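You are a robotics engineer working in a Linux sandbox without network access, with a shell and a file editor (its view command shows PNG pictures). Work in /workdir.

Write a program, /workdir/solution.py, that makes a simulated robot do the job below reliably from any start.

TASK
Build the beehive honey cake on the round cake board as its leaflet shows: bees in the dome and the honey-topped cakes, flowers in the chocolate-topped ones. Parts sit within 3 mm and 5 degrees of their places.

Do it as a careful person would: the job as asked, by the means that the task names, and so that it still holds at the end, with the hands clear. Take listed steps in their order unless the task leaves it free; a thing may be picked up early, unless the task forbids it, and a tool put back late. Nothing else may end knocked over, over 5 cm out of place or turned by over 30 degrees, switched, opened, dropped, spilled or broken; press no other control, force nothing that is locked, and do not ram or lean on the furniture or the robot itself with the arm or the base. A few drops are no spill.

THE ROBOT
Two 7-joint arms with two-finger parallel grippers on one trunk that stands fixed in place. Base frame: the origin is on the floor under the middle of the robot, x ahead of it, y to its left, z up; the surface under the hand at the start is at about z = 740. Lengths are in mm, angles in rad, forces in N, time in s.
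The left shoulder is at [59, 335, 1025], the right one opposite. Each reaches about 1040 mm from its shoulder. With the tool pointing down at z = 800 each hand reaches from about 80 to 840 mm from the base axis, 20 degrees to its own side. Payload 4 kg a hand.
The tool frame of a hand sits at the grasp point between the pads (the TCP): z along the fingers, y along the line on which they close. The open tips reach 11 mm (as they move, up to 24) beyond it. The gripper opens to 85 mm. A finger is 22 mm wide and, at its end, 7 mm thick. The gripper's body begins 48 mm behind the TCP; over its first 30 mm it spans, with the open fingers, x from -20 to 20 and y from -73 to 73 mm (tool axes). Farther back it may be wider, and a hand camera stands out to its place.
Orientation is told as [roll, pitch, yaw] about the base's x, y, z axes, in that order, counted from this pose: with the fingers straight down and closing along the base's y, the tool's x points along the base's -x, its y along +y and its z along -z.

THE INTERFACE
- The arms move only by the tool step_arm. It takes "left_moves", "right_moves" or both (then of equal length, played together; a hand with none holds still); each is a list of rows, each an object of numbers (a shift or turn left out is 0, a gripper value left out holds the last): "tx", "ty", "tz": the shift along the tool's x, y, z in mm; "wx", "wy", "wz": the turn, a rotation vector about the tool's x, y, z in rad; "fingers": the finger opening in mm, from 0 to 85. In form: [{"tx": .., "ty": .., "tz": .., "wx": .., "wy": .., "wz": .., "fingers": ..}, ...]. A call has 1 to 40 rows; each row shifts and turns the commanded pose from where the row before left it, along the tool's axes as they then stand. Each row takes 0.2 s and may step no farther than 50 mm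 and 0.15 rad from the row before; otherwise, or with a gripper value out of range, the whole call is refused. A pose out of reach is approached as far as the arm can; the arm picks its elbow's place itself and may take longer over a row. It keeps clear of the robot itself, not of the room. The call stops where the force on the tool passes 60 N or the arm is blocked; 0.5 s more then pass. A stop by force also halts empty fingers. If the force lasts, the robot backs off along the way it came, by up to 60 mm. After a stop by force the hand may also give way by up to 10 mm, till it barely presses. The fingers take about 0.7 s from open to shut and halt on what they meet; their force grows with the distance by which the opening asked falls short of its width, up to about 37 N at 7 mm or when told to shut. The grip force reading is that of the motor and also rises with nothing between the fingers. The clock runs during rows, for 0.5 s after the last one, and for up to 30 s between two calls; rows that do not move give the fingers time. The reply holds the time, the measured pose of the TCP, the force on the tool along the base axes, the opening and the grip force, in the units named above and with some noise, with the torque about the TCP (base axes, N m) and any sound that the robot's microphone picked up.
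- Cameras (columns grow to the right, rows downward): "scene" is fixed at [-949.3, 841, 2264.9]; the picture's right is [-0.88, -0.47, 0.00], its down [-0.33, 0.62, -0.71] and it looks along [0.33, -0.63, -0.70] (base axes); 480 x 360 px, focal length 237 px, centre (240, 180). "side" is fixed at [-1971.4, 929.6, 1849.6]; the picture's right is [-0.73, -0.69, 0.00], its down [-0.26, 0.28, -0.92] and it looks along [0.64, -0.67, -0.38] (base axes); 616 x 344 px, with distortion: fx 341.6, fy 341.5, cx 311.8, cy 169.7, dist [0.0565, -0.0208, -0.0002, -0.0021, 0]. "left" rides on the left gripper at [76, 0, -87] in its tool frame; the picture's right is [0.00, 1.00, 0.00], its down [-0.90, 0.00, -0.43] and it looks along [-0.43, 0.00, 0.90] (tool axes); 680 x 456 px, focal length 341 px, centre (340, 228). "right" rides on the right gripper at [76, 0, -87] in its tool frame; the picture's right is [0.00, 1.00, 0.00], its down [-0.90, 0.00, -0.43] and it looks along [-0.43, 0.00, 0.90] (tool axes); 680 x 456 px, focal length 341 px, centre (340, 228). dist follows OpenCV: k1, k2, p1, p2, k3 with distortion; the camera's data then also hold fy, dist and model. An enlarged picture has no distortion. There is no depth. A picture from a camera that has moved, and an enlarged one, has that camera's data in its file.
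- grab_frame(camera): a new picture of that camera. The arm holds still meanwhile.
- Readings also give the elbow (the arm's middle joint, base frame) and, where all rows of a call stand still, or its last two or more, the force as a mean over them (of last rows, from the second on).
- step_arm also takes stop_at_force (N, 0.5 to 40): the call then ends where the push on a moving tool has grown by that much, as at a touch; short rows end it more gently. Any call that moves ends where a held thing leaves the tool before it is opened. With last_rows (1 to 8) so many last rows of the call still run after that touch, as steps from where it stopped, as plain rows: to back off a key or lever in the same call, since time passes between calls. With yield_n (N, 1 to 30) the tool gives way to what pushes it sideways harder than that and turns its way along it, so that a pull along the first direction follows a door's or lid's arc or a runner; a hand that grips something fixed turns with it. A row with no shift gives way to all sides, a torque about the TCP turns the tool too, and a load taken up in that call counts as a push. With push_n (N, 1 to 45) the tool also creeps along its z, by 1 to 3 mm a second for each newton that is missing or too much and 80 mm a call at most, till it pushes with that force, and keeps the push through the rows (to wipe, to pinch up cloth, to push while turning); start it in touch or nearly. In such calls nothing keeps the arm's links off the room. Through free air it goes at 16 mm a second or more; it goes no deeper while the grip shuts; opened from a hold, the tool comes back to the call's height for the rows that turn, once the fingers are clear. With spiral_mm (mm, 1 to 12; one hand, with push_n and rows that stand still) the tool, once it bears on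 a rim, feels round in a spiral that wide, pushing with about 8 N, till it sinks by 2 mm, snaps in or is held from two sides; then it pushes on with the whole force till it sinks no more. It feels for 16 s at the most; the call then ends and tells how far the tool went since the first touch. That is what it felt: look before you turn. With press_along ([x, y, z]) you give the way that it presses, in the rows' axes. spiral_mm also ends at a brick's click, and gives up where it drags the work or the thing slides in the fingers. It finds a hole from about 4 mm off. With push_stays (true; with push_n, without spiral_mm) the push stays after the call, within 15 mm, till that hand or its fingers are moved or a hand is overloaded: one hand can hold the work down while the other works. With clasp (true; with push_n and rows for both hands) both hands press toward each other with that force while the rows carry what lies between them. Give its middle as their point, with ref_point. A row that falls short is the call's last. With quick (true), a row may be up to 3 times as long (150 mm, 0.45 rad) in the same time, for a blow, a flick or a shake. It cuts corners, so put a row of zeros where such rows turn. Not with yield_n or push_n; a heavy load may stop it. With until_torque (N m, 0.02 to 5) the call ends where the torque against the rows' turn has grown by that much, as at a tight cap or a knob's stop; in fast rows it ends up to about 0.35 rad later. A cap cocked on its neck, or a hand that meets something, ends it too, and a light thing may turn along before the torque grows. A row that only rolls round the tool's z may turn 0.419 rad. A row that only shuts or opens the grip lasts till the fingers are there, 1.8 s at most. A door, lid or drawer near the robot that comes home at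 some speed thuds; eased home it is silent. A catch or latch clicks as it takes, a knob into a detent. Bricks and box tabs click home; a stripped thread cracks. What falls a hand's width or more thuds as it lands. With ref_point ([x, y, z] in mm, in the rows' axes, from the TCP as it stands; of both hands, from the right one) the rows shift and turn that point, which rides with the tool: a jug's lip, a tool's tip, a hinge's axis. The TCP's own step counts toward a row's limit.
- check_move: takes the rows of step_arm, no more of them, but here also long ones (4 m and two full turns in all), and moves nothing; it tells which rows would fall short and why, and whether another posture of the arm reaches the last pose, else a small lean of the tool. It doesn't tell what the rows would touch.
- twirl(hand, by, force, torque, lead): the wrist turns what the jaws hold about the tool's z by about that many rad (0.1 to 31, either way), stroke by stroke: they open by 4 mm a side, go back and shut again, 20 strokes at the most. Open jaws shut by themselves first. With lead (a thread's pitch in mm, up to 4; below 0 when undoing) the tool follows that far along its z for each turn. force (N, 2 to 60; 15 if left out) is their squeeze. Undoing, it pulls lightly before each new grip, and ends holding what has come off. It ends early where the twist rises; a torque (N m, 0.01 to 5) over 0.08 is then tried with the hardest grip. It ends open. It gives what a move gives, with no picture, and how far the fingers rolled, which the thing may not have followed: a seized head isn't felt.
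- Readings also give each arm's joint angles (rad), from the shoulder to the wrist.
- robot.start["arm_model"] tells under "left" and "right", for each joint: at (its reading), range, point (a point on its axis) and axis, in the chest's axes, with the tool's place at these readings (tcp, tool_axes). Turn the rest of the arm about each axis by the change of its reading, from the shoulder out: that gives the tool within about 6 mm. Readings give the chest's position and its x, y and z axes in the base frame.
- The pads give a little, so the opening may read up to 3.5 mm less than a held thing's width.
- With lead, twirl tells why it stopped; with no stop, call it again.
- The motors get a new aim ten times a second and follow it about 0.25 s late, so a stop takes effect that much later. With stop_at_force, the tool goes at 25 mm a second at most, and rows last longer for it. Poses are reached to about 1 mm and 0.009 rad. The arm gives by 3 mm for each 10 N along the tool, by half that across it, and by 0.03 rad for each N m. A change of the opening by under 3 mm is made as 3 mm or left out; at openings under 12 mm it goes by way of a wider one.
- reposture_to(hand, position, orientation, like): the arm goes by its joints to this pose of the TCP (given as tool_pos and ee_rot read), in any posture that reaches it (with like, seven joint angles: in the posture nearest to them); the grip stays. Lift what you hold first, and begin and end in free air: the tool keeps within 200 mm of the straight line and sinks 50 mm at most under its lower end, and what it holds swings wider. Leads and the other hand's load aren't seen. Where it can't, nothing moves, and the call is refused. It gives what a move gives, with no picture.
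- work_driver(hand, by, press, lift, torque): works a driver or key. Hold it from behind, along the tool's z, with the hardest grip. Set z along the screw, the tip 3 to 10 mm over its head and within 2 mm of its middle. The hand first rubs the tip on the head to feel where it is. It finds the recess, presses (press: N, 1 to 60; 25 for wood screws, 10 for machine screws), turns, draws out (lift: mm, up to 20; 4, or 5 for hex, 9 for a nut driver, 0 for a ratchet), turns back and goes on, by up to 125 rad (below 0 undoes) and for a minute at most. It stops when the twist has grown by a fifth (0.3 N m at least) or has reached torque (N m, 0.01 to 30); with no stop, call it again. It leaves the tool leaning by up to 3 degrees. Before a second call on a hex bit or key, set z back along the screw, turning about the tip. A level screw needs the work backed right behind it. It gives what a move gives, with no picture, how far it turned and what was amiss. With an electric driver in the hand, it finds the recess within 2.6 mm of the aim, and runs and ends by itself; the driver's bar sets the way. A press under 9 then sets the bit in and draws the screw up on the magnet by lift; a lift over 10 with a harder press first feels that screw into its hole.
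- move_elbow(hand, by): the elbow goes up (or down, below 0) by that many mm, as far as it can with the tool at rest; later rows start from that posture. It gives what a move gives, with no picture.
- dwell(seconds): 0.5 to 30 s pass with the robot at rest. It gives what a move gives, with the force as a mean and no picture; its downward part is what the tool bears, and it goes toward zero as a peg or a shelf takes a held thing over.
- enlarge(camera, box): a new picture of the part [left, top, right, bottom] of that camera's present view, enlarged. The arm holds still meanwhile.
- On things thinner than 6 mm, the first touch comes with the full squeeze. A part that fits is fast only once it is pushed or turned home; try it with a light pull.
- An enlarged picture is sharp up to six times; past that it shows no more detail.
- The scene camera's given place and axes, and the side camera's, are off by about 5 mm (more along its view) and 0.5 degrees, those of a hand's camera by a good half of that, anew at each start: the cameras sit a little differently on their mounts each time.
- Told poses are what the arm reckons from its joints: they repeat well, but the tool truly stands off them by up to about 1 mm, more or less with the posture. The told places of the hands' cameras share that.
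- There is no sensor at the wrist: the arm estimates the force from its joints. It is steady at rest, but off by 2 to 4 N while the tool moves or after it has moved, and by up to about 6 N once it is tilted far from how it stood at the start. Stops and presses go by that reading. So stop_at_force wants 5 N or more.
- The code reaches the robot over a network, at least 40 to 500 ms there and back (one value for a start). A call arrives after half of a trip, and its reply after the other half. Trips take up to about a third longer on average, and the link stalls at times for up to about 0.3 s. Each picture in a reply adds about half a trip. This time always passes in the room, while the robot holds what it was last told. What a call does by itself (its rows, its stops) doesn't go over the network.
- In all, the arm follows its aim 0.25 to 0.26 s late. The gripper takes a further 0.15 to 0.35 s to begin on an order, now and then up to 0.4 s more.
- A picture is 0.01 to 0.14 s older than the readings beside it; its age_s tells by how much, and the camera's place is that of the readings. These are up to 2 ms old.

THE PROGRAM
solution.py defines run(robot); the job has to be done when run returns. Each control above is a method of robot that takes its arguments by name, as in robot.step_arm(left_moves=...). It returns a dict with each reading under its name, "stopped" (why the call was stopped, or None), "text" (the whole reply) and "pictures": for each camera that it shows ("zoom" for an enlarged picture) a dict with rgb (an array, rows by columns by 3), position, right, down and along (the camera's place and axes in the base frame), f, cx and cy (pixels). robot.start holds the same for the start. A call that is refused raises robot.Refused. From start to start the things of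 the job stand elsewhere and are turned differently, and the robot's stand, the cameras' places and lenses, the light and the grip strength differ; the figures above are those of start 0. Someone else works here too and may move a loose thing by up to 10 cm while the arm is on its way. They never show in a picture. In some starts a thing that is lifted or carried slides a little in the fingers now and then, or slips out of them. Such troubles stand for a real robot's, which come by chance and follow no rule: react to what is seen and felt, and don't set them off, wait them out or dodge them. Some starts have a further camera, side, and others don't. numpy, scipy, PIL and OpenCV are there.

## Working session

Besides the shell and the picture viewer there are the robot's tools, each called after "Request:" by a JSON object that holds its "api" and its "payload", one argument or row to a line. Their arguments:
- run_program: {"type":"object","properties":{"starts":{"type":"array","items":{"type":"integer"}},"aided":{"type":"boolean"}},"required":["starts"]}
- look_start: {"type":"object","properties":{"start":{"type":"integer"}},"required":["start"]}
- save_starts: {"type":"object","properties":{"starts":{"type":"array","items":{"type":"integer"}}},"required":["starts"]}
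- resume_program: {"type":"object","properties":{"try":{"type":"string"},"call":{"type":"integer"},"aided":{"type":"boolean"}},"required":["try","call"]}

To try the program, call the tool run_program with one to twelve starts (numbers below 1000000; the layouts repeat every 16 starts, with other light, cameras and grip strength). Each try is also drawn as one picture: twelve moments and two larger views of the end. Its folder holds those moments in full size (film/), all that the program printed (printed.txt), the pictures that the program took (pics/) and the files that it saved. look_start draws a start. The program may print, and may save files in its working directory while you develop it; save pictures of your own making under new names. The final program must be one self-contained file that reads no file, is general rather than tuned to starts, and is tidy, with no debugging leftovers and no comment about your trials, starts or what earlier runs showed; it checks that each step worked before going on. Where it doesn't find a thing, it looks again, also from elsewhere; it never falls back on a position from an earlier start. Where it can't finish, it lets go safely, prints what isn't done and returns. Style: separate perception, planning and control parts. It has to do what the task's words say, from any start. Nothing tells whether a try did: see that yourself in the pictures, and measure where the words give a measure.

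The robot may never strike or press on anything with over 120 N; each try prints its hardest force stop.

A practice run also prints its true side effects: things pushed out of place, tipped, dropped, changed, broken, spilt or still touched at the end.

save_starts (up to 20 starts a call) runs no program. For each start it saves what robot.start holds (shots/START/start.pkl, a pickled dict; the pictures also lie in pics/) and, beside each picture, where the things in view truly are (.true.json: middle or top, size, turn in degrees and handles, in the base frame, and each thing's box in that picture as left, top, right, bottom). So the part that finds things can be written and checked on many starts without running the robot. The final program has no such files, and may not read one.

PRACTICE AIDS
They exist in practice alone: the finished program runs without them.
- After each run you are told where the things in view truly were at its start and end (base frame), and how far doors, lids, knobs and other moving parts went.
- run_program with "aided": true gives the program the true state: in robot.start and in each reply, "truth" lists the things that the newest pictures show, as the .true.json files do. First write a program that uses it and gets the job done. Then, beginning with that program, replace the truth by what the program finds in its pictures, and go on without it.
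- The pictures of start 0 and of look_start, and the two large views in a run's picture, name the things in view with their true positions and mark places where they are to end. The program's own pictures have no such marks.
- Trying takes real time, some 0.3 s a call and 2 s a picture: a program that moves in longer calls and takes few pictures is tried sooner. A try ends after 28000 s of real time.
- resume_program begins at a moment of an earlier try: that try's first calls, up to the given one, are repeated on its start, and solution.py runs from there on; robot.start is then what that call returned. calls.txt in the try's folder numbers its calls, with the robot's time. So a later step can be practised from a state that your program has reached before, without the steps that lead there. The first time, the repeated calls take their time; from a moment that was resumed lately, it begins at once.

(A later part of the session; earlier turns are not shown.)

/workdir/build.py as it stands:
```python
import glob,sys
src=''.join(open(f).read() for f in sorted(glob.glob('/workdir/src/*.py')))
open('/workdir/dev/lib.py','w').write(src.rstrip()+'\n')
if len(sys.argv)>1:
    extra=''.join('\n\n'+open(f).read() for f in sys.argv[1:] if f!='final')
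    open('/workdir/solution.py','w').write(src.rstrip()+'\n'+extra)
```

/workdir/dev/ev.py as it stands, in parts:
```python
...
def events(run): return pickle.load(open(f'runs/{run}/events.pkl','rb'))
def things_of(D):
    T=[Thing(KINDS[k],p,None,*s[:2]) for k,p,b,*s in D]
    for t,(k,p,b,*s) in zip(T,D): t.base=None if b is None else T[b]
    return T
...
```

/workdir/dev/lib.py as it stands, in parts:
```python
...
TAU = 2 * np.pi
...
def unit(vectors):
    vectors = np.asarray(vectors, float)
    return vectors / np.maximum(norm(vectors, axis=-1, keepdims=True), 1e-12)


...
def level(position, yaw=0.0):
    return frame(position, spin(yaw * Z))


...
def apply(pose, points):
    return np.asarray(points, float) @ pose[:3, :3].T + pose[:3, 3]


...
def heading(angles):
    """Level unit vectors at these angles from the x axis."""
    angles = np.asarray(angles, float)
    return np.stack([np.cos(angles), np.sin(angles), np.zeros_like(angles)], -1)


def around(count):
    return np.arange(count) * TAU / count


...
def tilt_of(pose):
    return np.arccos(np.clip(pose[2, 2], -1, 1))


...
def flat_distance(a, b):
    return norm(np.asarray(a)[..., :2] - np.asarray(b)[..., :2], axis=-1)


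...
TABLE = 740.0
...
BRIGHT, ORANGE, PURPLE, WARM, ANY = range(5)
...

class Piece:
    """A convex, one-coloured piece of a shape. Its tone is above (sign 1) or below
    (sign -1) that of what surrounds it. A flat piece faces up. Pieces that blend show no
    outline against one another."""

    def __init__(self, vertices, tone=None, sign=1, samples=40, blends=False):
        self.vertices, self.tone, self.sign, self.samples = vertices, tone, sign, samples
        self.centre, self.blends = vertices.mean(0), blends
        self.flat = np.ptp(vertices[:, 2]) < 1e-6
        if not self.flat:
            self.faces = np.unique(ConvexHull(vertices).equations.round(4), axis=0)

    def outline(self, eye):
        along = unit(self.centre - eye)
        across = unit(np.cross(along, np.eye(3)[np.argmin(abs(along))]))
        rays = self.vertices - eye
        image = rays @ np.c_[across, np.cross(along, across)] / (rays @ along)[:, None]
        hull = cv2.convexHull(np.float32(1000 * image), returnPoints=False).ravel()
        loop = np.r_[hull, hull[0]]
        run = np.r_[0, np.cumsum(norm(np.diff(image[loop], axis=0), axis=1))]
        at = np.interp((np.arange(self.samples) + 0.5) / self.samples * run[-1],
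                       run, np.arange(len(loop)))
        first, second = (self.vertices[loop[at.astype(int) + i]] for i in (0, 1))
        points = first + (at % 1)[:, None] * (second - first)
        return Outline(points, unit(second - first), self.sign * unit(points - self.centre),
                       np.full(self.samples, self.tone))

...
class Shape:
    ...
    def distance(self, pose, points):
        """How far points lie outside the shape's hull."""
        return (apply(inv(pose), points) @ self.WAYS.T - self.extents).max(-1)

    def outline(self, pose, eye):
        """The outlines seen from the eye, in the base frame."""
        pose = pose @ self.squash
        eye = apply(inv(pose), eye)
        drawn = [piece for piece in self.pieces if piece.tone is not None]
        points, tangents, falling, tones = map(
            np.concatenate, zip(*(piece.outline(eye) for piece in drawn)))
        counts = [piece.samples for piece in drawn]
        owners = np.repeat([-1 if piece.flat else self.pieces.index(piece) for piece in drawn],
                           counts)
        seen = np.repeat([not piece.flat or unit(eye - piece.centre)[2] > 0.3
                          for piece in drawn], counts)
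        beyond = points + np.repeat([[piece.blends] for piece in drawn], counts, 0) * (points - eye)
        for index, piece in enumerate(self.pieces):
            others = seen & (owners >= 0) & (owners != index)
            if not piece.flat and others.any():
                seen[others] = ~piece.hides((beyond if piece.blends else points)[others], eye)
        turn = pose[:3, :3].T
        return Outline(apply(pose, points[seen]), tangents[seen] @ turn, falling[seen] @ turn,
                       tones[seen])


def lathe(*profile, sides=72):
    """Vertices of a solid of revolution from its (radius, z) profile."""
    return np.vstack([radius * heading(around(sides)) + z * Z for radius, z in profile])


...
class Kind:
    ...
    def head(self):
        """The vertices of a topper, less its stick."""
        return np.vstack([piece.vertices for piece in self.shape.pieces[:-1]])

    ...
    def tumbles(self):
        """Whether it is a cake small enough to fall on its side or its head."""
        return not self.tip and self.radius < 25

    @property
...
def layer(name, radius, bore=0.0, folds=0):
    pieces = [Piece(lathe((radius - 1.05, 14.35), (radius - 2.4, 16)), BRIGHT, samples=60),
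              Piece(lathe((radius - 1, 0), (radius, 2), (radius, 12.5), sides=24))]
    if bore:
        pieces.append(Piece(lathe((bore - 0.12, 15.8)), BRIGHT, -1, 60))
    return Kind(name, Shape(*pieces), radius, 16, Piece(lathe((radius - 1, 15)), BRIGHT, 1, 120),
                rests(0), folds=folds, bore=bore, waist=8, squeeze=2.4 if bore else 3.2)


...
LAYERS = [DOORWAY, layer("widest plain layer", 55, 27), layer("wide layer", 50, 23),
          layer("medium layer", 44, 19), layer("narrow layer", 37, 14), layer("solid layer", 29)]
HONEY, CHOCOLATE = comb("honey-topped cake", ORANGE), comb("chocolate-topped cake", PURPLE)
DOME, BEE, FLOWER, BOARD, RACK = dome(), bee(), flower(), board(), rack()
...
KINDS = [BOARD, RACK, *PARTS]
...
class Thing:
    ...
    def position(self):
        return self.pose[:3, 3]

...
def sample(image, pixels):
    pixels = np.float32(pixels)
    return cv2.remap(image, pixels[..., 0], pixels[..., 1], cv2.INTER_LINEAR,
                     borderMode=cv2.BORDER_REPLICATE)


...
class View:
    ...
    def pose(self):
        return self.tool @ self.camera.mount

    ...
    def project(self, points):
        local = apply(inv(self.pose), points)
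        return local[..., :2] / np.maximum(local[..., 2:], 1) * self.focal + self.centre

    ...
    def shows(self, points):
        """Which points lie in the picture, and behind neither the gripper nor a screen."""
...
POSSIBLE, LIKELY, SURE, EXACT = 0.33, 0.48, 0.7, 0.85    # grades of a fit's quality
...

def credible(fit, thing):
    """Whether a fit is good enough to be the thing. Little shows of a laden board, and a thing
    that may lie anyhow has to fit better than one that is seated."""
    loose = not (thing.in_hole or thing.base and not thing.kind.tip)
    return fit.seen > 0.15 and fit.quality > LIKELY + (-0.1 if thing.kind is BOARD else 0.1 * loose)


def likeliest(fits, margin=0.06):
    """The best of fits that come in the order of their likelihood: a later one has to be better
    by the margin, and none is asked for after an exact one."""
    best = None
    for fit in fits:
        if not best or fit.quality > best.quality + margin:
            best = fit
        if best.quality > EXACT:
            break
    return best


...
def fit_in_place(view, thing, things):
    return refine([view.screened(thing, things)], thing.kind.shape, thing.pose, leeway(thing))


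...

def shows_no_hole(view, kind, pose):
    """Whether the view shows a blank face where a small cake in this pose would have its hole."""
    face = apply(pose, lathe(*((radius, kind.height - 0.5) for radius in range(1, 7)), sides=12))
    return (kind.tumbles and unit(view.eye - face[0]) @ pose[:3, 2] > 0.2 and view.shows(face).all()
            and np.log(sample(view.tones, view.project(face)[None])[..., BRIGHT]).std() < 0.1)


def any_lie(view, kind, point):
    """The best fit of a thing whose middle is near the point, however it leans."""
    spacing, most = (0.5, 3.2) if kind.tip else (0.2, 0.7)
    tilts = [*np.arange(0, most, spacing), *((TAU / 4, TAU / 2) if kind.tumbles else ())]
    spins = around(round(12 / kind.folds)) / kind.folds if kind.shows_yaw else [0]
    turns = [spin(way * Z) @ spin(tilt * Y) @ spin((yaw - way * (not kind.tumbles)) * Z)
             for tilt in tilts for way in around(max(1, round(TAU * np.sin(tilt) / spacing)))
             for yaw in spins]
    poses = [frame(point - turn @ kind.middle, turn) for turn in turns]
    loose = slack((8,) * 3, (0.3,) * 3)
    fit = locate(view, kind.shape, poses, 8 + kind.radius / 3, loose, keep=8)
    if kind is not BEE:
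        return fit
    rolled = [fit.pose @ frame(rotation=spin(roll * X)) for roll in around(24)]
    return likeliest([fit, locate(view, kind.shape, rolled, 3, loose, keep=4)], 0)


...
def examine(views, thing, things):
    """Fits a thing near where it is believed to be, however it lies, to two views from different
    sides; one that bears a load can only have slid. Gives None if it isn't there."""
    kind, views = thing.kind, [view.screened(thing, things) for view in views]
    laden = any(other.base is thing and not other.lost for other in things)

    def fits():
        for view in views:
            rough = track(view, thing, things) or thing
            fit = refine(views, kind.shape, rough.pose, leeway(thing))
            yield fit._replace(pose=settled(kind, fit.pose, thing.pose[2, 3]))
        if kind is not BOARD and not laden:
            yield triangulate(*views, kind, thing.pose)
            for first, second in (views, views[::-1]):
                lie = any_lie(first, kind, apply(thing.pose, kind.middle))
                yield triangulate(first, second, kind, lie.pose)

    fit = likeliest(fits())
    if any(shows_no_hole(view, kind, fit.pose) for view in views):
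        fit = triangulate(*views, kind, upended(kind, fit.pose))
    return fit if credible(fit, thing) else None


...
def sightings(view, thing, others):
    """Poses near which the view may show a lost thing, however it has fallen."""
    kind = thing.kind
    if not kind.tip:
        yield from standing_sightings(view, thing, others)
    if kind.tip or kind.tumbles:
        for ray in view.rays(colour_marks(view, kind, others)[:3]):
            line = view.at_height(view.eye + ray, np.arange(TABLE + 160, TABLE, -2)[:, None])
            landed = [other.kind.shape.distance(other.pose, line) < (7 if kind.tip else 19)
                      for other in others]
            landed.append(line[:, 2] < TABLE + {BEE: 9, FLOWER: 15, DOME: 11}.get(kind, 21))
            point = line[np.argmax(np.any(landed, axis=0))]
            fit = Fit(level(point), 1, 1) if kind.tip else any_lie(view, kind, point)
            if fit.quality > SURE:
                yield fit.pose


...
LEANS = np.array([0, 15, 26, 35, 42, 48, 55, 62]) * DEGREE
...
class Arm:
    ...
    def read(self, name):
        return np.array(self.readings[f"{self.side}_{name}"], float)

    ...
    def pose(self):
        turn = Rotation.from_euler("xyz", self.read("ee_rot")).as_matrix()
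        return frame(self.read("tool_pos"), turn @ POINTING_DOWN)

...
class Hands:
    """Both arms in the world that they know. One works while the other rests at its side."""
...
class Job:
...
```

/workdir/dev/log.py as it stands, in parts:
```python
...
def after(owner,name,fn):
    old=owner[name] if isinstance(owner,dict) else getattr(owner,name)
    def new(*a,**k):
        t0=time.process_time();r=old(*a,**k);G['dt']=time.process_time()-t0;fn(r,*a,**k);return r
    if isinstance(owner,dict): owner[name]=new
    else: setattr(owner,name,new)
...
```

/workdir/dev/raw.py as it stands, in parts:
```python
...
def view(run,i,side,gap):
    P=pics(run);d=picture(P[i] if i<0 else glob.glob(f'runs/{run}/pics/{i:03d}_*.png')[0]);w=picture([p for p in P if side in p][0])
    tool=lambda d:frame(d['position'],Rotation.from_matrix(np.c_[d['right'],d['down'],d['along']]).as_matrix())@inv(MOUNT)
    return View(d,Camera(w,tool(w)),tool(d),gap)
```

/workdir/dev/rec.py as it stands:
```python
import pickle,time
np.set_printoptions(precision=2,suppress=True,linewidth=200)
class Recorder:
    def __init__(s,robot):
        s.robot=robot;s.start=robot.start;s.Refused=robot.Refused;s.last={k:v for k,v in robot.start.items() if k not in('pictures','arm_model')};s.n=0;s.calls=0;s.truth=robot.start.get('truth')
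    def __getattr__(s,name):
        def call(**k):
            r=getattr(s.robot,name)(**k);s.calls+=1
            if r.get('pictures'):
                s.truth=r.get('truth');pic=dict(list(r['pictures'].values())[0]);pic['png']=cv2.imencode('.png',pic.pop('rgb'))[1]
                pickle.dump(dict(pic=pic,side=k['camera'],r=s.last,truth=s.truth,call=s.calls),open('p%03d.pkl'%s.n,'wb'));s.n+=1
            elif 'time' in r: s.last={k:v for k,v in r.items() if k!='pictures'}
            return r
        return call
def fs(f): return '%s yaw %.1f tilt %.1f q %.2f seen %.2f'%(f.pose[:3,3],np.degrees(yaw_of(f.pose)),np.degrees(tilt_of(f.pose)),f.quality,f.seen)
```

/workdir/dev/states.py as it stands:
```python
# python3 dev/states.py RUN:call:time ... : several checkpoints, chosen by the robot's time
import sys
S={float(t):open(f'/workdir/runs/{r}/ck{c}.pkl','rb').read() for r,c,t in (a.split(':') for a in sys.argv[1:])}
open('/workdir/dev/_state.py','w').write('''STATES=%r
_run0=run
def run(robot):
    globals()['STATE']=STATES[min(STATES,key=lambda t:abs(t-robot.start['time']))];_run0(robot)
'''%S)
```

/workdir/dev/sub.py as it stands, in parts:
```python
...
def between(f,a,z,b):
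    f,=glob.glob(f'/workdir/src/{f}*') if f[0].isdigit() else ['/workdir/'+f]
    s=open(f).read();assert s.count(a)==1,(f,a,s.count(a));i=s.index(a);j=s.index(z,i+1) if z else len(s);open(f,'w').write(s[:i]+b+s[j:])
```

```bash
cd /workdir && export OMP_NUM_THREADS=1; cat dev/ev.py; grep -B6 "MISHAP the board\|MISHAP the medium\|MISHAP the narrow" runs/0[4-7]*/log.txt | grep -A3 "held" | grep -v "^--" | cut -c1-190 | head -70
```

```text
# python3 -m dev.ev RUN cols pics... : draw the recorded fits on the recorded pictures
from dev.v import *
def events(run): return pickle.load(open(f'runs/{run}/events.pkl','rb'))
def things_of(D):
    T=[Thing(KINDS[k],p,None,*s[:2]) for k,p,b,*s in D]
    for t,(k,p,b,*s) in zip(T,D): t.base=None if b is None else T[b]
    return T
if __name__=='__main__':
    run=sys.argv[1];R=Run(run);E=events(run);c=int(sys.argv[2]);ims=[]
    for a in sys.argv[3:]:
        a=list(map(int,a.split('-')))
        for i in range(a[0],a[-1]+1):
            v=R[i];it=[]
            for e in E:
                if e['pic']!=i or os.environ.get('RAW'): continue
                if e['ev']=='track' and e['i'] is not None: k,p=e['things'][e['i']][:2];it.append((KINDS[k].shape,e['fit'][0] if e['fit'] else p,'%.2f'%e['fit'][1] if e['fit'] else 'NONE'))
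                if e['ev']=='held': it.append(((k:=KINDS[e['kind']]).shape.pinched(inv(e['held']),1 if k.tip or k.held_inside else v.gap/2/k.radius),v.tool@(e['held'] if e['fit'] is None else e['fit']),'NONE' if e['fit'] is None else ''))
            ims.append(draw(v,it))
    montage(ims,'view/a.png',cols=c,w=min(680,1360//c))
runs/062_start213/log.txt- 305 c163   p71 held q 0.95 d [0.1 0.1 0.7] turn [-0.2  0.5 -0.3] 
runs/062_start213/log.txt- 305 c163   p71 board NONE 
runs/062_start213/log.txt- 305 c163   p71 medium la NONE 
runs/062_start213/log.txt: 305 c163 MISHAP the board isn't where it was
runs/063_start403/log.txt- 227 c155   p70 held q 1.00 d [ 0.1  0.  -0.1] turn [ 0.   0.2 -0. ] 
runs/063_start403/log.txt- 227 c155   p70 board [654.87  -0.08 766.  ] yaw -90.0 tilt 0.0 q 0.89 seen 0.59 d [0. 0. 0.]  
runs/063_start403/log.txt- 227 c155   p70 wide laye [654.37   0.02 792.  ] yaw -30.0 tilt 0.0 q 1.00 seen 0.27 d [0.1 0.2 0. ]  
runs/063_start403/log.txt- 229 c156   lowered off [-0.4 -0.1 -0.1] F [-1.4 -0.4  1.1] gap 20.8 grip 0.1
runs/063_start408/log.txt- 185 c95   p48 held q 1.00 d [ 0.7 -0.   0.3] turn [-0.   0.2 -0. ] 
runs/063_start408/log.txt- 189 c97   p49 held q 1.00 d [ 0.  -0.  -0.1] turn [ 0.   0.1 -0. ] 
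runs/063_start408/log.txt- 189 c97   p49 board NONE 
runs/063_start408/log.txt: 189 c97 MISHAP the board isn't where it was
runs/063_start409/log.txt- 174 c104   p51 held q 1.00 d [-0.  -0.2  0. ] turn [-0. -0.  0.] 
runs/063_start409/log.txt- 174 c104 PLAN doorway layer [655. 149. 811.] 0s left cost 0.0 w41.8 HELD > goal lean 0 az -15 cam-
runs/063_start409/log.txt- 175 c106   p52 held q 1.00 d [ 0. -0. -0.] turn [0. 0. 0.] 
runs/063_start409/log.txt- 175 c106   p52 board NONE 
runs/063_start409/log.txt: 175 c106 MISHAP the board isn't where it was
runs/067_start611/log.txt- 298 c177   p74 held None NONE 
runs/067_start611/log.txt- 300 c178   gap asked 82.0 is 82.5 force 0.0
runs/067_start611/log.txt: 300 c178 MISHAP the narrow layer isn't where it was
```

```bash
cd /workdir && export OMP_NUM_THREADS=1; cat > dev/t3.py <<'E'
from dev.ev import *
exec(open("dev/rec.py").read())
import glob
for f in sorted(glob.glob('runs/0[4-7]*/events.pkl')):
    run=f.split('/')[1]
    try: E=events(run)
    except Exception: continue
    held={e['pic'] for e in E if e['ev']=='held'}
    bad=[e for e in E if e['ev']=='track' and e['fit'] is None and e['pic'] in held and e['i'] is not None]
    if not bad: continue
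    R=Run(run)
    for e in bad:
        T=things_of(e['things']);t=T[e['i']]
        if t.kind is not BOARD and t.kind not in LAYERS: continue
        v=R[e['pic']];k=[KINDS[h['kind']].name for h in E if h['ev']=='held' and h['pic']==e['pic']][0]
        f=fit_in_place(v,t,T);print(run,e['pic'],k,'|',t.kind.name,'lean %.0f'%np.degrees(np.arccos(-v.tool[2,2])),'q %.2f seen %.2f'%f[1:],(f.pose[:3,3]-t.position).round(1),len(e['earlier']))
E
python3 -m dev.t3
```

```text
062_start213 71 narrow layer | board lean 62 q 0.83 seen 0.09 [-1.2  1.7  0. ] 0
062_start213 71 narrow layer | medium layer lean 62 q 0.92 seen 0.10 [-1.   1.9 -0.2] 0
062_start406 91 dome | solid layer lean 26 q 0.47 seen 0.41 [ 0.6 -0.2 -0. ] 0
063_start408 49 doorway layer | board lean 0 q 0.03 seen 0.51 [-0.2 -0.5 -0. ] 0
063_start409 50 doorway layer | board lean 0 q 0.04 seen 0.50 [-0.8 -0.6 -0. ] 1
063_start409 52 doorway layer | board lean 0 q 0.03 seen 0.47 [-1.3 -0.  -0. ] 0
```

```bash
cd /workdir && grep -B22 -A16 "MISHAP the board" runs/062_start213/log.txt | cut -c1-170; cat dev/x_drop.py; cat dev/y7.py | head -40; cat dev/t1.py
```

```text
 266 c145   p66 board [641.09 156.03 766.  ] yaw -88.7 tilt 0.0 q 0.92 seen 0.58 d [ 0.3 -0.4  0. ]  
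 266 c145   p66 wide laye [641.47 156.22 792.  ] yaw -13.7 tilt 0.0 q 0.97 seen 0.25 d [-0.   0.2  0. ]  
 269 c147   p67 held q 1.00 d [ 0.  -0.  -0.1] turn [ 0.   0.1 -0. ] 
 269 c147   p67 board [640.94 156.1  766.  ] yaw -88.8 tilt 0.0 q 0.86 seen 0.59 d [-0.2  0.1  0. ]  
 269 c147   p67 wide laye [641.29 156.32 792.  ] yaw -13.8 tilt 0.0 q 0.97 seen 0.26 d [-0.   0.3  0. ]  
 272 c148   lowered off [-0.1  0.1 -0.2] F [ 0.2  1.8 -0.2] gap 20.8 grip 0.1
 273 c149   gap asked 8.0 is 8.0 force 0.1
 275 c151   p68 medium la [640.6  156.17 808.  ] yaw -13.8 tilt 0.0 q 1.00 seen 0.82 d [-0.3  0.1  0. ]  
 275 c151 CHECK medium layer 0.3/0.0 True
 275 c151 FILL 3 medium layer True
 275 c151 CHECK medium layer 0.3/0.0 True
 275 c151 CHECK medium layer 0.3/0.0 True
 275 c151 CHECK medium layer 0.3/0.0 True
 275 c151 PLAN narrow layer [ 964. -120.  740.] 1s right cost 3.5 w74.0 lean 62 az 45 cam^ > goal lean 62 az 91 cam^
 287 c154   p69 narrow la [ 964.08 -119.59  740.  ] yaw 0.0 tilt 0.0 q 1.00 seen 0.98 d [0.3 0.5 0. ]  
 289 c156   p70 narrow la [ 964.01 -119.59  740.  ] yaw 0.0 tilt 0.0 q 1.00 seen 0.99 d [-0.1  0.   0. ]  
 292 c157   lowered off [-0.1  0.5 -0.1] F [ 1.3  2.5 -1.3] gap 82.4 grip 0.0
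 294 c158   gap asked 71.6 is 71.2 force 2.1
 296 c160   steady 71.2 1.0
 305 c163   p71 held q 0.95 d [0.1 0.1 0.7] turn [-0.2  0.5 -0.3] 
 305 c163   p71 board NONE 
 305 c163   p71 medium la NONE 
 305 c163 MISHAP the board isn't where it was
 305 c164   p72 held q 0.97 d [-0.1 -0.   0.1] turn [0.  0.1 0. ] 
 305 c164 MISHAP the arm has no free way
 314 c166 MISHAP stopped in row 15 (right hand): the force on the tool changed by as much as was asked
 316 c167 MISHAP stopped in row 5 (right hand): the force on the tool changed by as much as was asked
 318 c168   gap asked 82.0 is 82.0 force 0.1
 320 c169 LAID DOWN
 326 c173   p73 board [640.07 157.84 766.  ] yaw -88.8 tilt 0.0 q 0.96 seen 0.89 d [-0.9  1.7  0. ]  
 326 c173 STUDY p73 0s board [641. 156. 766.] [640.21 157.93 766.  ] yaw -88.8 tilt 0.0 q 0.94 seen 0.92 
 344 c179   p75 narrow la NONE 
 344 c179   p76 narrow la NONE 
 344 c179 STUDY p75 1s narrow la [621. 379. 751.] [622.14 378.1  739.7 ] yaw 45.9 tilt 0.6 q 0.59 seen 0.99 
 344 c179 CHECK medium layer 0.3/0.0 True
 344 c179 CHECK medium layer 0.3/0.0 True
 344 c179 PLAN narrow layer [622. 378. 740.] 0s left cost 0.0 w74.0 lean 0 az 1 cam- > goal lean 1 az -14 cam-
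 349 c181   p77 narrow la [621.93 377.72 739.7 ] yaw 45.9 tilt 0.0 q 1.00 seen 0.99 d [-0.2 -0.4  0. ]  
 351 c183   p78 narrow la [622.   377.81 739.7 ] yaw 45.9 tilt 0.0 q 1.00 seen 0.99 d [0.1 0.1 0. ]  
# a topper on its way to a hole is let fall somewhere on the way, now and then
_N=[0];_put=Hands.put;_follow=Arm.follow;_ARM=[None];DROPS={}
def put(h,step,limits):
    k=h.load.kind;key=id(h.load)
    if k.tip and step.site.base and DROPS.get(key,0)<2:
        DROPS[key]=DROPS.get(key,0)+1;_ARM[0]=np.random.default_rng(int(G['r'].last['time']*10))
    try: return _put(h,step,limits)
    finally: _ARM[0]=None
def follow(a,poses,**o):
    rng,_ARM[0]=_ARM[0],None
    if rng is not None and len(poses)>3:
        i=int(len(poses)*rng.uniform(.3,1))or 1;_follow(a,poses[:i]);g=a.gap;say('TEST drop at',a.pose[:3,3].round());a.set_gap(g+9);a.set_gap(g);poses=poses[i:]
    return _follow(a,poses,**o)
Hands.put=put;Arm.follow=follow
# can a fallen topper be planned for? python3 -m dev.y7 RUN seed n where
from dev.ev import *
from collections import Counter
run,seed,n,where=sys.argv[1],int(sys.argv[2]),int(sys.argv[3]),sys.argv[4];rng=np.random.default_rng(seed)
S=pickle.load(open(max(glob.glob(f'runs/{run}/ck*.pkl'),key=lambda f:int(f.split('ck')[-1][:-4])),'rb'))
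class Robot:
    start=pickle.load(open('shots/0/start.pkl','rb'))
    def grab_frame(s,camera): return dict(pictures=s.start['pictures'])
def job():
    j=Job(Robot());T=j.world.things=things_of(S['things']);j.world.set_clutter(S['cells'][np.unique(S['cells'][:,:2],axis=0,return_index=True)[1]])
    for p,i in zip(j.places,S['parts']): p.part=T[i]
    for a in j.hands.arms: a.aim=a.home;a.readings[a.side+'_joint angles']=a.linkage.home
    return j
C=Counter()
for it in range(n):
    j=job();W=j.world;pl=j.places[rng.integers(14,20)];t=pl.part;k=t.kind;b=j.board
    mode=rng.choice(['side','side','head','lean']) if where=='board' else rng.choice(['side','head'])
    for _ in range(9999):
        if mode=='side': R=[r for r in k.rests if r[2,2]<.8];R=R[rng.integers(len(R))][:3,:3]
        elif mode=='head': R=spin(rng.uniform(0,7)*Z)@spin(np.pi*X)
        else: R=spin(rng.uniform(0,7)*Z)@spin(rng.uniform(2.3,2.8)*Y)@spin(rng.uniform(0,7)*Z)
        r=rng.uniform(60,118) if where=='board' else rng.uniform(135,175);fl=b.top[2] if where=='board' else TABLE
        xy=b.position+r*heading(rng.uniform(0,7));t.pose=frame((*xy[:2],fl-(k.shape.cloud@R[2]).min()),R);t.base=b if where=='board' else None
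        P=apply(t.pose,k.shape.cloud);room=W.room(np.c_[P,np.zeros(len(P))],[t,t.base])
        st=apply(t.pose,np.outer(np.linspace(-12,-k.tip,9),Z));sr=W.room(np.c_[st,np.full(9,2)],[t,t.base])
        if room>-.3 and sr>-.5 and (mode!='lean' or sr<.5): break
    t0=time.time();res='direct';step=plan_step(W,j.hands.arms,t,[goal_site(pl,b)])
    if not step:
        res='aside';step=plan_step(W,j.hands.arms,t,table_sites(W,t,True))
    for m,o in enumerate(W.neighbours(t)):
        if step: break
        W.forget(o);res='dig%d'%(m+1);step=plan_step(W,j.hands.arms,t,table_sites(W,t,True))
    if not step: res='FAIL'
    C[mode,res]+=1
    if res not in('direct','dig1') or os.environ.get('V'): print(k.name[6:],mode,'r %.0f'%r,'az %.0f'%np.degrees(np.arctan2(*(xy-b.position)[1::-1])),res,step and 'w%.0f c%.0f'%(step.grasp.width,step.cost),'%.0fs'%(time.time()-t0),flush=True)
print(sorted((str(a),b,c) for (a,b),c in C.items()))
from dev.ev import *
S=pickle.load(open('runs/069_start608/ck249.pkl','rb'))
class Robot:
    start=pickle.load(open('shots/0/start.pkl','rb'))
    def grab_frame(s,camera): return dict(pictures=s.start['pictures'])
j=Job(Robot());T=j.world.things=things_of(S['things']);j.world.set_clutter(S['cells'][np.unique(S['cells'][:,:2],axis=0,return_index=True)[1]])
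t=min([t for t in T if t.kind is FLOWER],key=lambda t:norm(t.position-(524,26,749)))
G,C=first_holds(j.world,j.hands.arms,t);print(len(G))
for g,c in list(zip(G,C.min(0)))[:60:3]:
    ax=g.tool[:3,1];print('w%.1f cost %.1f eff %.1f ang %.0f lean %.0f'%(g.width,g.cost,c,np.degrees(np.arcsin(abs(ax[2]))),np.degrees(np.arccos(-(t.pose@g.tool)[2,2].round(5)))))
from collections import Counter
for k in (FLOWER,BEE):
  t=Thing(k,shifted([r for r in k.rests if r[2,2]<.8][0],(500,0,740)))
  M=list(makeshift_grasps(t));print(k.name,len(M),sorted(Counter((round(g.width/2)*2,int(np.degrees(np.arcsin(abs(g.tool[2,1])))/15)*15) for g in M).items()))
```

```bash
cd /workdir && export OMP_NUM_THREADS=1; cat dev/sub.py; cat > dev/t3.py <<'E'
from dev.raw import *
run='073_start629'
for i in (235,252,267,271,283):
    p=glob.glob(f'runs/{run}/pics/{i:03d}_*.png')[0];v=view(run,i,p.split('_')[-1][:-4],0)
    for name,c,r in (('under',(417,157,756),26),('solid',None,0),('icing',(641,157,824),32)):
        if c is None: continue
        P=np.array(c)+r*heading(around(16))
        if v.shows(P).all():
            R,G,B=np.log(sample(v.rgb,v.project(P)[None])[0]/v.grey).T
            print(i,name,'r %.2f r-g %.2f g-b %.2f'%(np.median(R),np.median(R-G),np.median(G-B)))
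E
python3 -m dev.t3
```

```text
import glob
def sub(f,a,b):
    f,=glob.glob(f'/workdir/src/{f}*') if f[0].isdigit() else ['/workdir/'+f]
    s=open(f).read();assert s.count(a)==1,(f,a,s.count(a));open(f,'w').write(s.replace(a,b))
def between(f,a,z,b):
    f,=glob.glob(f'/workdir/src/{f}*') if f[0].isdigit() else ['/workdir/'+f]
    s=open(f).read();assert s.count(a)==1,(f,a,s.count(a));i=s.index(a);j=s.index(z,i+1) if z else len(s);open(f,'w').write(s[:i]+b+s[j:])
235 under r 0.27 r-g 0.38 g-b 0.65
252 under r 0.23 r-g 0.38 g-b 0.64
267 under r 0.43 r-g 0.37 g-b 0.64
271 under r 0.35 r-g 0.37 g-b 0.63
283 under r 0.50 r-g 0.37 g-b 0.64
283 icing r 0.61 r-g 0.03 g-b 0.02
```

```bash
cd /workdir && export OMP_NUM_THREADS=1; cat > dev/e_flip.py <<'E'
from dev.sub import *
between('10_','class Piece:','    def outline(self, eye):','''class Piece:
    """A convex, one-coloured piece of a shape. Its tone is above (sign 1) or below
    (sign -1) that of what surrounds it. It is drawn where the sine of the eye's elevation is in
    the range given; a flat piece from above. Pieces that blend show no outline between them."""

    def __init__(self, vertices, tone=None, sign=1, samples=40, blends=False, drawn_from=None):
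        self.vertices, self.tone, self.sign, self.samples = vertices, tone, sign, samples
        self.centre, self.blends = vertices.mean(0), blends
        self.flat = np.ptp(vertices[:, 2]) < 1e-6
        self.drawn_from = drawn_from or (0.3 if self.flat else -1, 1)
        if not self.flat:
            self.faces = np.unique(ConvexHull(vertices).equations.round(4), axis=0)

    def is_drawn_from(self, eye):
        return self.drawn_from[0] <= unit(eye - self.centre)[2] <= self.drawn_from[1]

''')
sub('10_','''        seen = np.repeat([not piece.flat or unit(eye - piece.centre)[2] > 0.3
                          for piece in drawn], counts)
''','''        seen = np.repeat([piece.is_drawn_from(eye) for piece in drawn], counts)
''')
sub('10_','''              Piece(lathe((radius - 1, 0), (radius, 2), (radius, 12.5), sides=24))]
    if bore:
        pieces.append(Piece(lathe((bore - 0.12, 15.8)), BRIGHT, -1, 60))
''','''              Piece(lathe((radius - 1, 0), (radius, 2), (radius, 12.5), sides=24), ORANGE,
                    samples=60, drawn_from=(-1, 0.3))]
    if bore:
        pieces += [Piece(lathe((bore - 0.12, 15.8)), BRIGHT, -1, 60),
                   Piece(lathe((bore, 0)), ORANGE, -1, 40, drawn_from=(-1, -0.3))]
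''')
sub('10_','''        """Whether it is a cake small enough to fall on its side or its head."""
        return not self.tip and self.radius < 25
''','''        """Whether it is a cake small enough to fall on its side or its head."""
        return not (self.tip or self.held_inside)
''')
between('27_','def credible(','def likeliest','''def credible(fit, thing):
    """Whether a fit is good enough to be the thing. Little shows of a laden board, and mere
    slivers from behind a wide load. What may lie anyhow has to fit better than what is seated."""
    if thing.kind is BOARD:
        return fit.seen > 0.06 and fit.quality > (LIKELY - 0.1 if fit.seen > 0.15 else SURE)
    seated = thing.in_hole or thing.base and not thing.kind.tip
    return fit.seen > 0.15 and fit.quality > LIKELY + (0 if seated else 0.1)


''')
between('27_','def shows_no_hole(','def any_lie','''def shows_underside(view, kind, pose):
    """Whether the view shows bare sponge where a small cake in this pose would have its icing
    or its hole."""
    radii = np.arange(1, 7) + (kind.radius - 12 if kind in LAYERS else 0)
    face = apply(pose, lathe(*((radius, kind.height - 0.5) for radius in radii), sides=12))
    if not (kind.tumbles and unit(view.eye - face[0]) @ pose[:3, 2] > 0.2 and view.shows(face).all()):
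        return False
    red, green, blue = np.log(sample(view.rgb, view.project(face)[None])[0]).T
    return np.median(red - blue) > 0.75 if kind in LAYERS else green.std() < 0.1


''')
sub('27_','shows_no_hole(view, kind, fit.pose)','shows_underside(view, kind, fit.pose)')
sub('44_','shows_no_hole(','shows_underside(')
sub('27_','''            landed.append(line[:, 2] < TABLE + {BEE: 9, FLOWER: 15, DOME: 11}.get(kind, 21))
''','''            landed.append(line[:, 2] < TABLE + {BEE: 9, FLOWER: 15}.get(kind, kind.height / 2 + 2))
''')
E
grep -n "landed" src/27_track.py; grep -n "shows_no_hole" -r dev src | grep -v lib.py | head
```

```text
168:            landed = [other.kind.shape.distance(other.pose, line) < (7 if kind.tip else 19)
170:            landed.append(line[:, 2] < TABLE + {BEE: 9, FLOWER: 15, DOME: 11}.get(kind, 21))
171:            point = line[np.argmax(np.any(landed, axis=0))]
dev/e_flip.py:47:between('27_','def shows_no_hole(','def any_lie','''def shows_underside(view, kind, pose):
dev/e_flip.py:59:sub('27_','shows_no_hole(view, kind, fit.pose)','shows_underside(view, kind, fit.pose)')
dev/e_flip.py:60:sub('44_','shows_no_hole(','shows_underside(')
src/27_track.py:62:def shows_no_hole(view, kind, pose):
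src/27_track.py:114:    if any(shows_no_hole(view, kind, fit.pose) for view in views):
src/44_hands.py:172:                or shows_no_hole(view, part.kind, part.pose)):
```

```bash
cd /workdir && export OMP_NUM_THREADS=1; python3 - <<'E'
s=open('dev/e_flip.py').read()
i=s.index("sub('27_','''            landed.append")
s=s[:i]+"""sub('27_','''            landed = [other.kind.shape.distance(other.pose, line) < (7 if kind.tip else 19)
                      for other in others]
            landed.append(line[:, 2] < TABLE + {BEE: 9, FLOWER: 15, DOME: 11}.get(kind, 21))
''','''            landed = [other.kind.shape.distance(other.pose, line) < (7 if kind.tip else height - 2)
                      for other in others]
            landed.append(line[:, 2] < TABLE + height)
''')
sub('27_','''    if kind.tip or kind.tumbles:
''','''    if kind.tip or kind.tumbles:
        height = {BEE: 9, FLOWER: 15, HONEY: 21, CHOCOLATE: 21}.get(kind, 11)
''')
sub('34_','''    it may tip over. What is on its head is righted some way and left to settle; the dome so far
    that the hand needs room beneath it.''','''    it may tip over. What is on its head is righted some way and left to settle; a round cake so
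    far that the hand needs room beneath it.''')
sub('34_','''    left, lift = (TAU / 2 - 2 * LEANS[-1], 26) if kind is DOME else (TAU / 4, 0)
''','''    left, lift = ((TAU / 4, 0) if kind.folds else (TAU / 2 - 2 * LEANS[-1], 26) if kind is DOME
                  else (TAU / 2 - LEANS[-2:].sum(), 12))
''')
sub('27_','''    if not (kind.tumbles and unit(view.eye - face[0]) @ pose[:3, 2] > 0.2 and view.shows(face).all()):
''','''    facing = unit(view.eye - face[0]) @ pose[:3, 2] > 0.2
    if not (kind.tumbles and facing and view.shows(face).all()):
''')
"""
open('dev/e_flip.py','w').write(s)
E
PYTHONPATH=. python3 dev/e_flip.py && python3 build.py && cat > dev/t3.py <<'E'
from dev.raw import *
import time
exec(open("dev/rec.py").read())
run='073_start629';V=[]
S=pickle.load(open('runs/067_start613/ck157.pkl','rb'))
from dev.ev import things_of
T=things_of(S['things']);t=[x for x in T if x.kind is LAYERS[4]][0];O=[x for x in T if x is not t]
print([(x.kind.name[:6],x.position.round().tolist()) for x in T if flat_distance(x.position,(417,157))<150])
for i in (235,252,267,271,283):
    p=glob.glob(f'runs/{run}/pics/{i:03d}_*.png')[0];v=view(run,i,p.split('_')[-1][:-4],0);V.append(v)
    t0=time.time();print(i,[(P[:3,3].round(),round(np.degrees(tilt_of(P)))) for P in sightings(v,t,O)],'%.1fs'%(time.time()-t0))
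    print('   ',fs(any_lie(v,t.kind,np.array([417,157,749.]))))
g=replace(t,pose=level((417,157,740)))
for a,b in ((0,2),(2,3),(3,4)):
    f=examine([V[a],V[b]],g,O);print(f and fs(f))
E
python3 -m dev.t3
```

```text
[('sugar ', [445.0, 11.0, 747.0]), ('honey-', [464.0, 118.0, 740.0])]
235 [(array([420., 157., 742.]), 2)] 3.4s
    [420.4  156.49 742.39] yaw 174.4 tilt 1.9 q 0.80 seen 0.99
252 [(array([420., 162., 752.]), 178)] 5.5s
    [419.92 161.75 751.64] yaw -37.9 tilt 178.2 q 0.73 seen 0.99
267 [(array([414., 155., 742.]), 2), (array([537., 706., 750.]), 83)] 2.0s
    [413.71 154.54 741.51] yaw 6.0 tilt 1.9 q 0.84 seen 0.99
271 [(array([416., 156., 749.]), 1)] 2.1s
    [415.85 156.44 747.98] yaw -27.6 tilt 1.7 q 0.92 seen 0.99
283 [(array([413., 156., 743.]), 3)] 4.8s
    [412.91 155.93 743.07] yaw 125.4 tilt 2.9 q 0.83 seen 0.99
None
[414.41 157.24 760.15] yaw 7.4 tilt 177.4 q 0.79 seen 0.99
[414.51 157.37 760.61] yaw -30.3 tilt 177.2 q 0.65 seen 0.99
```

```bash
cd /workdir && export OMP_NUM_THREADS=1; cat > dev/x_keepwake.py <<'E'
# the state comes from another start of the same layout: the cameras are measured anew
def _fresh(r,j,robot):
    del j.wake;j.hands=Hands(robot);j.hands.world=j.world;j.hands.active=j.hands.arms[0]
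    for t in j.world.things:
        if t.kind is LAYERS[4]: t.lost=True;t.pose=level((618,-308,740))
    j.places=j.places[:6]
after(Job,'__init__',_fresh)
Job.inspect=lambda j:None
E
python3 dev/states.py 067_start613:157:0 && python3 build.py dev/_state.py dev/rec.py dev/log.py dev/x_keepwake.py; cat build.py
```

```text
import glob,sys
src=''.join(open(f).read() for f in sorted(glob.glob('/workdir/src/*.py')))
open('/workdir/dev/lib.py','w').write(src.rstrip()+'\n')
if len(sys.argv)>1:
    extra=''.join('\n\n'+open(f).read() for f in sys.argv[1:] if f!='final')
    open('/workdir/solution.py','w').write(src.rstrip()+'\n'+extra)
```

Request:
{"api": "resume_program", "payload": {
  "try": "073_start629",
  "call": 197
}}

```text
start 629: the program ran to its end; ended at 1939 s after 727 calls; force stops 0; side effects: none; picture: runs/074_start629/film.png
truly, at the start (base frame, mm): round cake board middle [641.0, 157.0, 753.0], turned -89.0 degrees; doorway cake layer middle [590.0, 532.0, 748.0], turned 87.0 degrees; widest plain cake layer middle [716.0, 366.0, 748.0], turned -78.0 degrees; wide cake layer middle [754.0, 507.0, 748.0], turned -93.0 degrees; medium cake layer middle [558.0, 382.0, 748.0], turned -66.0 degrees; narrow cake layer middle [964.0, -121.0, 748.0], turned -156.0 degrees; solid cake layer middle [847.0, -293.0, 748.0], turned 8.0 degrees; glazed cake dome middle [684.0, -202.0, 751.0], turned -120.0 degrees; honey-topped comb cake middle [464.0, 118.0, 756.0], turned 98.0 degrees; chocolate-topped comb cake middle [678.0, -59.0, 756.0], turned 140.0 degrees; honey-topped comb cake middle [767.0, -69.0, 756.0], turned 166.0 degrees; chocolate-topped comb cake middle [611.0, -176.0, 756.0], turned -84.0 degrees; honey-topped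 comb cake middle [437.0, -145.0, 756.0], turned -145.0 degrees; chocolate-topped comb cake middle [429.0, -348.0, 756.0], turned 43.0 degrees; sugar bee middle [681.0, -265.0, 747.0], turned -53.0 degrees; sugar flower middle [599.0, -260.0, 756.0], turned -4.0 degrees
truly, at the end (base frame, mm): round cake board middle [641.0, 157.0, 753.0], turned -89.0 degrees; doorway cake layer middle [641.0, 156.0, 768.0], turned -90.0 degrees; widest plain cake layer middle [640.0, 157.0, 784.0], turned -92.0 degrees; wide cake layer middle [641.0, 156.0, 800.0], turned -106.0 degrees; medium cake layer middle [641.0, 156.0, 816.0], turned -80.0 degrees; narrow cake layer middle [417.0, 157.0, 748.0], turned -171.0 degrees; solid cake layer middle [847.0, -293.0, 748.0], turned 8.0 degrees; glazed cake dome middle [684.0, -202.0, 751.0], turned -120.0 degrees; honey-topped comb cake middle [466.0, 116.0, 756.0], turned 95.0 degrees; chocolate-topped comb cake middle [678.0, -59.0, 756.0], turned 140.0 degrees; honey-topped comb cake middle [767.0, -69.0, 756.0], turned 166.0 degrees; chocolate-topped comb cake middle [611.0, -176.0, 756.0], turned -84.0 degrees; honey-topped comb cake middle [437.0, -145.0, 756.0], turned -145.0 degrees; chocolate-topped comb cake middle [429.0, -348.0, 756.0], turned 43.0 degrees; sugar bee middle [474.0, -211.0, 747.0], turned 91.0 degrees; star die middle [355.0, -478.0, 763.0], turned -90.0 degrees
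Not in place: 1 x narrow layer, 1 x solid layer
```

```bash
cd /workdir; cut -c1-190 runs/074_start629/log.txt | head -70
```

```text
 334 c9 cal 0.75
 334 c13 cal 0.71
 354 c17   p12 narrow la NONE 
 354 c17   p13 narrow la NONE 
 354 c17 STUDY p12 2s narrow la [ 618. -308.  740.] NONE 
 359 c19 detect p14 0s []
 359 c19 detect p14 0s []
 359 c19 detect p14 0s []
 359 c19 detect p14 0s []
 359 c19 detect p14 0s []
 363 c21 detect p15 0s []
 363 c21 detect p15 0s []
 363 c21 detect p15 0s []
 363 c21 detect p15 0s []
 363 c21 detect p15 0s []
 363 c21 detect p15 0s []
 368 c23 detect p16 0s []
 368 c23 detect p16 0s []
 368 c23 detect p16 0s []
 368 c23 detect p16 0s []
 368 c23 detect p16 0s []
 368 c23 detect p16 0s []
 368 c23 detect p16 0s []
 368 c23 detect p16 0s []
 368 c23 detect p16 0s []
 374 c25 detect p17 0s []
 374 c25 detect p17 0s []
 374 c25 detect p17 0s []
 374 c25 detect p17 0s []
 374 c25 detect p17 0s []
 379 c27 detect p18 0s []
 379 c27 detect p18 0s []
 379 c27 detect p18 0s []
 379 c27 detect p18 0s []
 379 c27 detect p18 0s []
 379 c27 CHECK medium layer 0.2/0.0 True
 384 c28   gap asked 0.0 is 0.0 force 32.3
 420 c62   gap asked 0.0 is 0.0 force 30.7
 449 c94 detect p49 6s ('missing', ['narrow layer'])
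 449 c94 detect p19 0s []
 449 c94 detect p19 0s []
 449 c94 detect p19 0s []
 449 c94 detect p21 0s []
 449 c94 detect p21 0s []
 449 c94 detect p21 0s []
 449 c94 detect p21 0s []
 474 c98   p51 narrow la [415.04 153.37 745.25] yaw 59.1 tilt 0.0 q 0.92 seen 0.99 d [-3.4 -0.6  0. ]  
 474 c98   p52 narrow la [419.27 160.45 745.25] yaw 59.1 tilt 0.0 q 0.84 seen 0.99 d [0.8 6.5 0. ]  
 474 c98 STUDY p51 2s narrow la [418. 154. 745.] NONE 
 474 c98 detect p27 0s []
 474 c98 detect p27 0s []
 474 c98 detect p27 0s []
 474 c98 detect p27 0s []
 474 c98 detect p29 0s []
 474 c98 detect p29 0s []
 474 c98 detect p29 0s []
 474 c98 detect p29 0s []
 474 c98 detect p29 0s []
 474 c98 detect p29 0s []
 474 c98 detect p29 0s []
 474 c98 detect p29 0s []
 474 c98 detect p29 0s []
 496 c102   p53 narrow la [414.86 150.9  755.75] yaw -49.6 tilt 178.8 q 0.78 seen 0.97 d [-1.9 -6.5  0.3]  
 496 c102   p54 narrow la [420.65 162.38 755.78] yaw -39.4 tilt 178.7 q 0.83 seen 0.99 d [3.9 5.  0.3]  
 496 c102 STUDY p53 2s narrow la [417. 157. 755.] NONE 
 496 c102 detect p31 0s []
 496 c102 detect p31 0s []
 496 c102 detect p31 0s []
 496 c102 detect p31 0s []
 496 c102 detect p31 0s []
```

```bash
cd /workdir && export OMP_NUM_THREADS=1; python3 build.py final >/dev/null; cp bak/solution_o.py solution.py; python3 -m dev.ev 074_start629 2 51-54; grep -c STUDY runs/074_start629/log.txt; grep STUDY runs/074_start629/log.txt | cut -c1-150 | head -20
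```

```text
42
 354 c17 STUDY p12 2s narrow la [ 618. -308.  740.] NONE 
 474 c98 STUDY p51 2s narrow la [418. 154. 745.] NONE 
 496 c102 STUDY p53 2s narrow la [417. 157. 755.] NONE 
 519 c106 STUDY p55 2s narrow la [404. 157. 761.] NONE 
 536 c110 STUDY p57 2s narrow la [405. 156. 748.] NONE 
 558 c114 STUDY p59 2s narrow la [ 676. -218.  764.] NONE 
 659 c184 STUDY p93 2s narrow la [418. 152. 745.] NONE 
 683 c188 STUDY p95 2s narrow la [416. 158. 756.] NONE 
 708 c192 STUDY p97 2s narrow la [402. 157. 759.] NONE 
 725 c196 STUDY p99 2s narrow la [402. 155. 746.] NONE 
 844 c267 STUDY p133 2s narrow la [419. 154. 746.] NONE 
 876 c271 STUDY p135 2s narrow la [401. 156. 743.] NONE 
 896 c275 STUDY p137 2s narrow la [394. 145. 741.] NONE 
 916 c279 STUDY p139 2s narrow la [404. 156. 752.] NONE 
 929 c283 STUDY p141 1s narrow la [755. -53. 753.] NONE 
1034 c354 STUDY p175 2s narrow la [419. 153. 745.] NONE 
1056 c358 STUDY p177 2s narrow la [416. 157. 756.] NONE 
1080 c362 STUDY p179 2s narrow la [404. 158. 761.] NONE 
1097 c366 STUDY p181 2s narrow la [404. 156. 747.] NONE 
1115 c370 STUDY p183 2s narrow la [395. 147. 743.] NONE 
```

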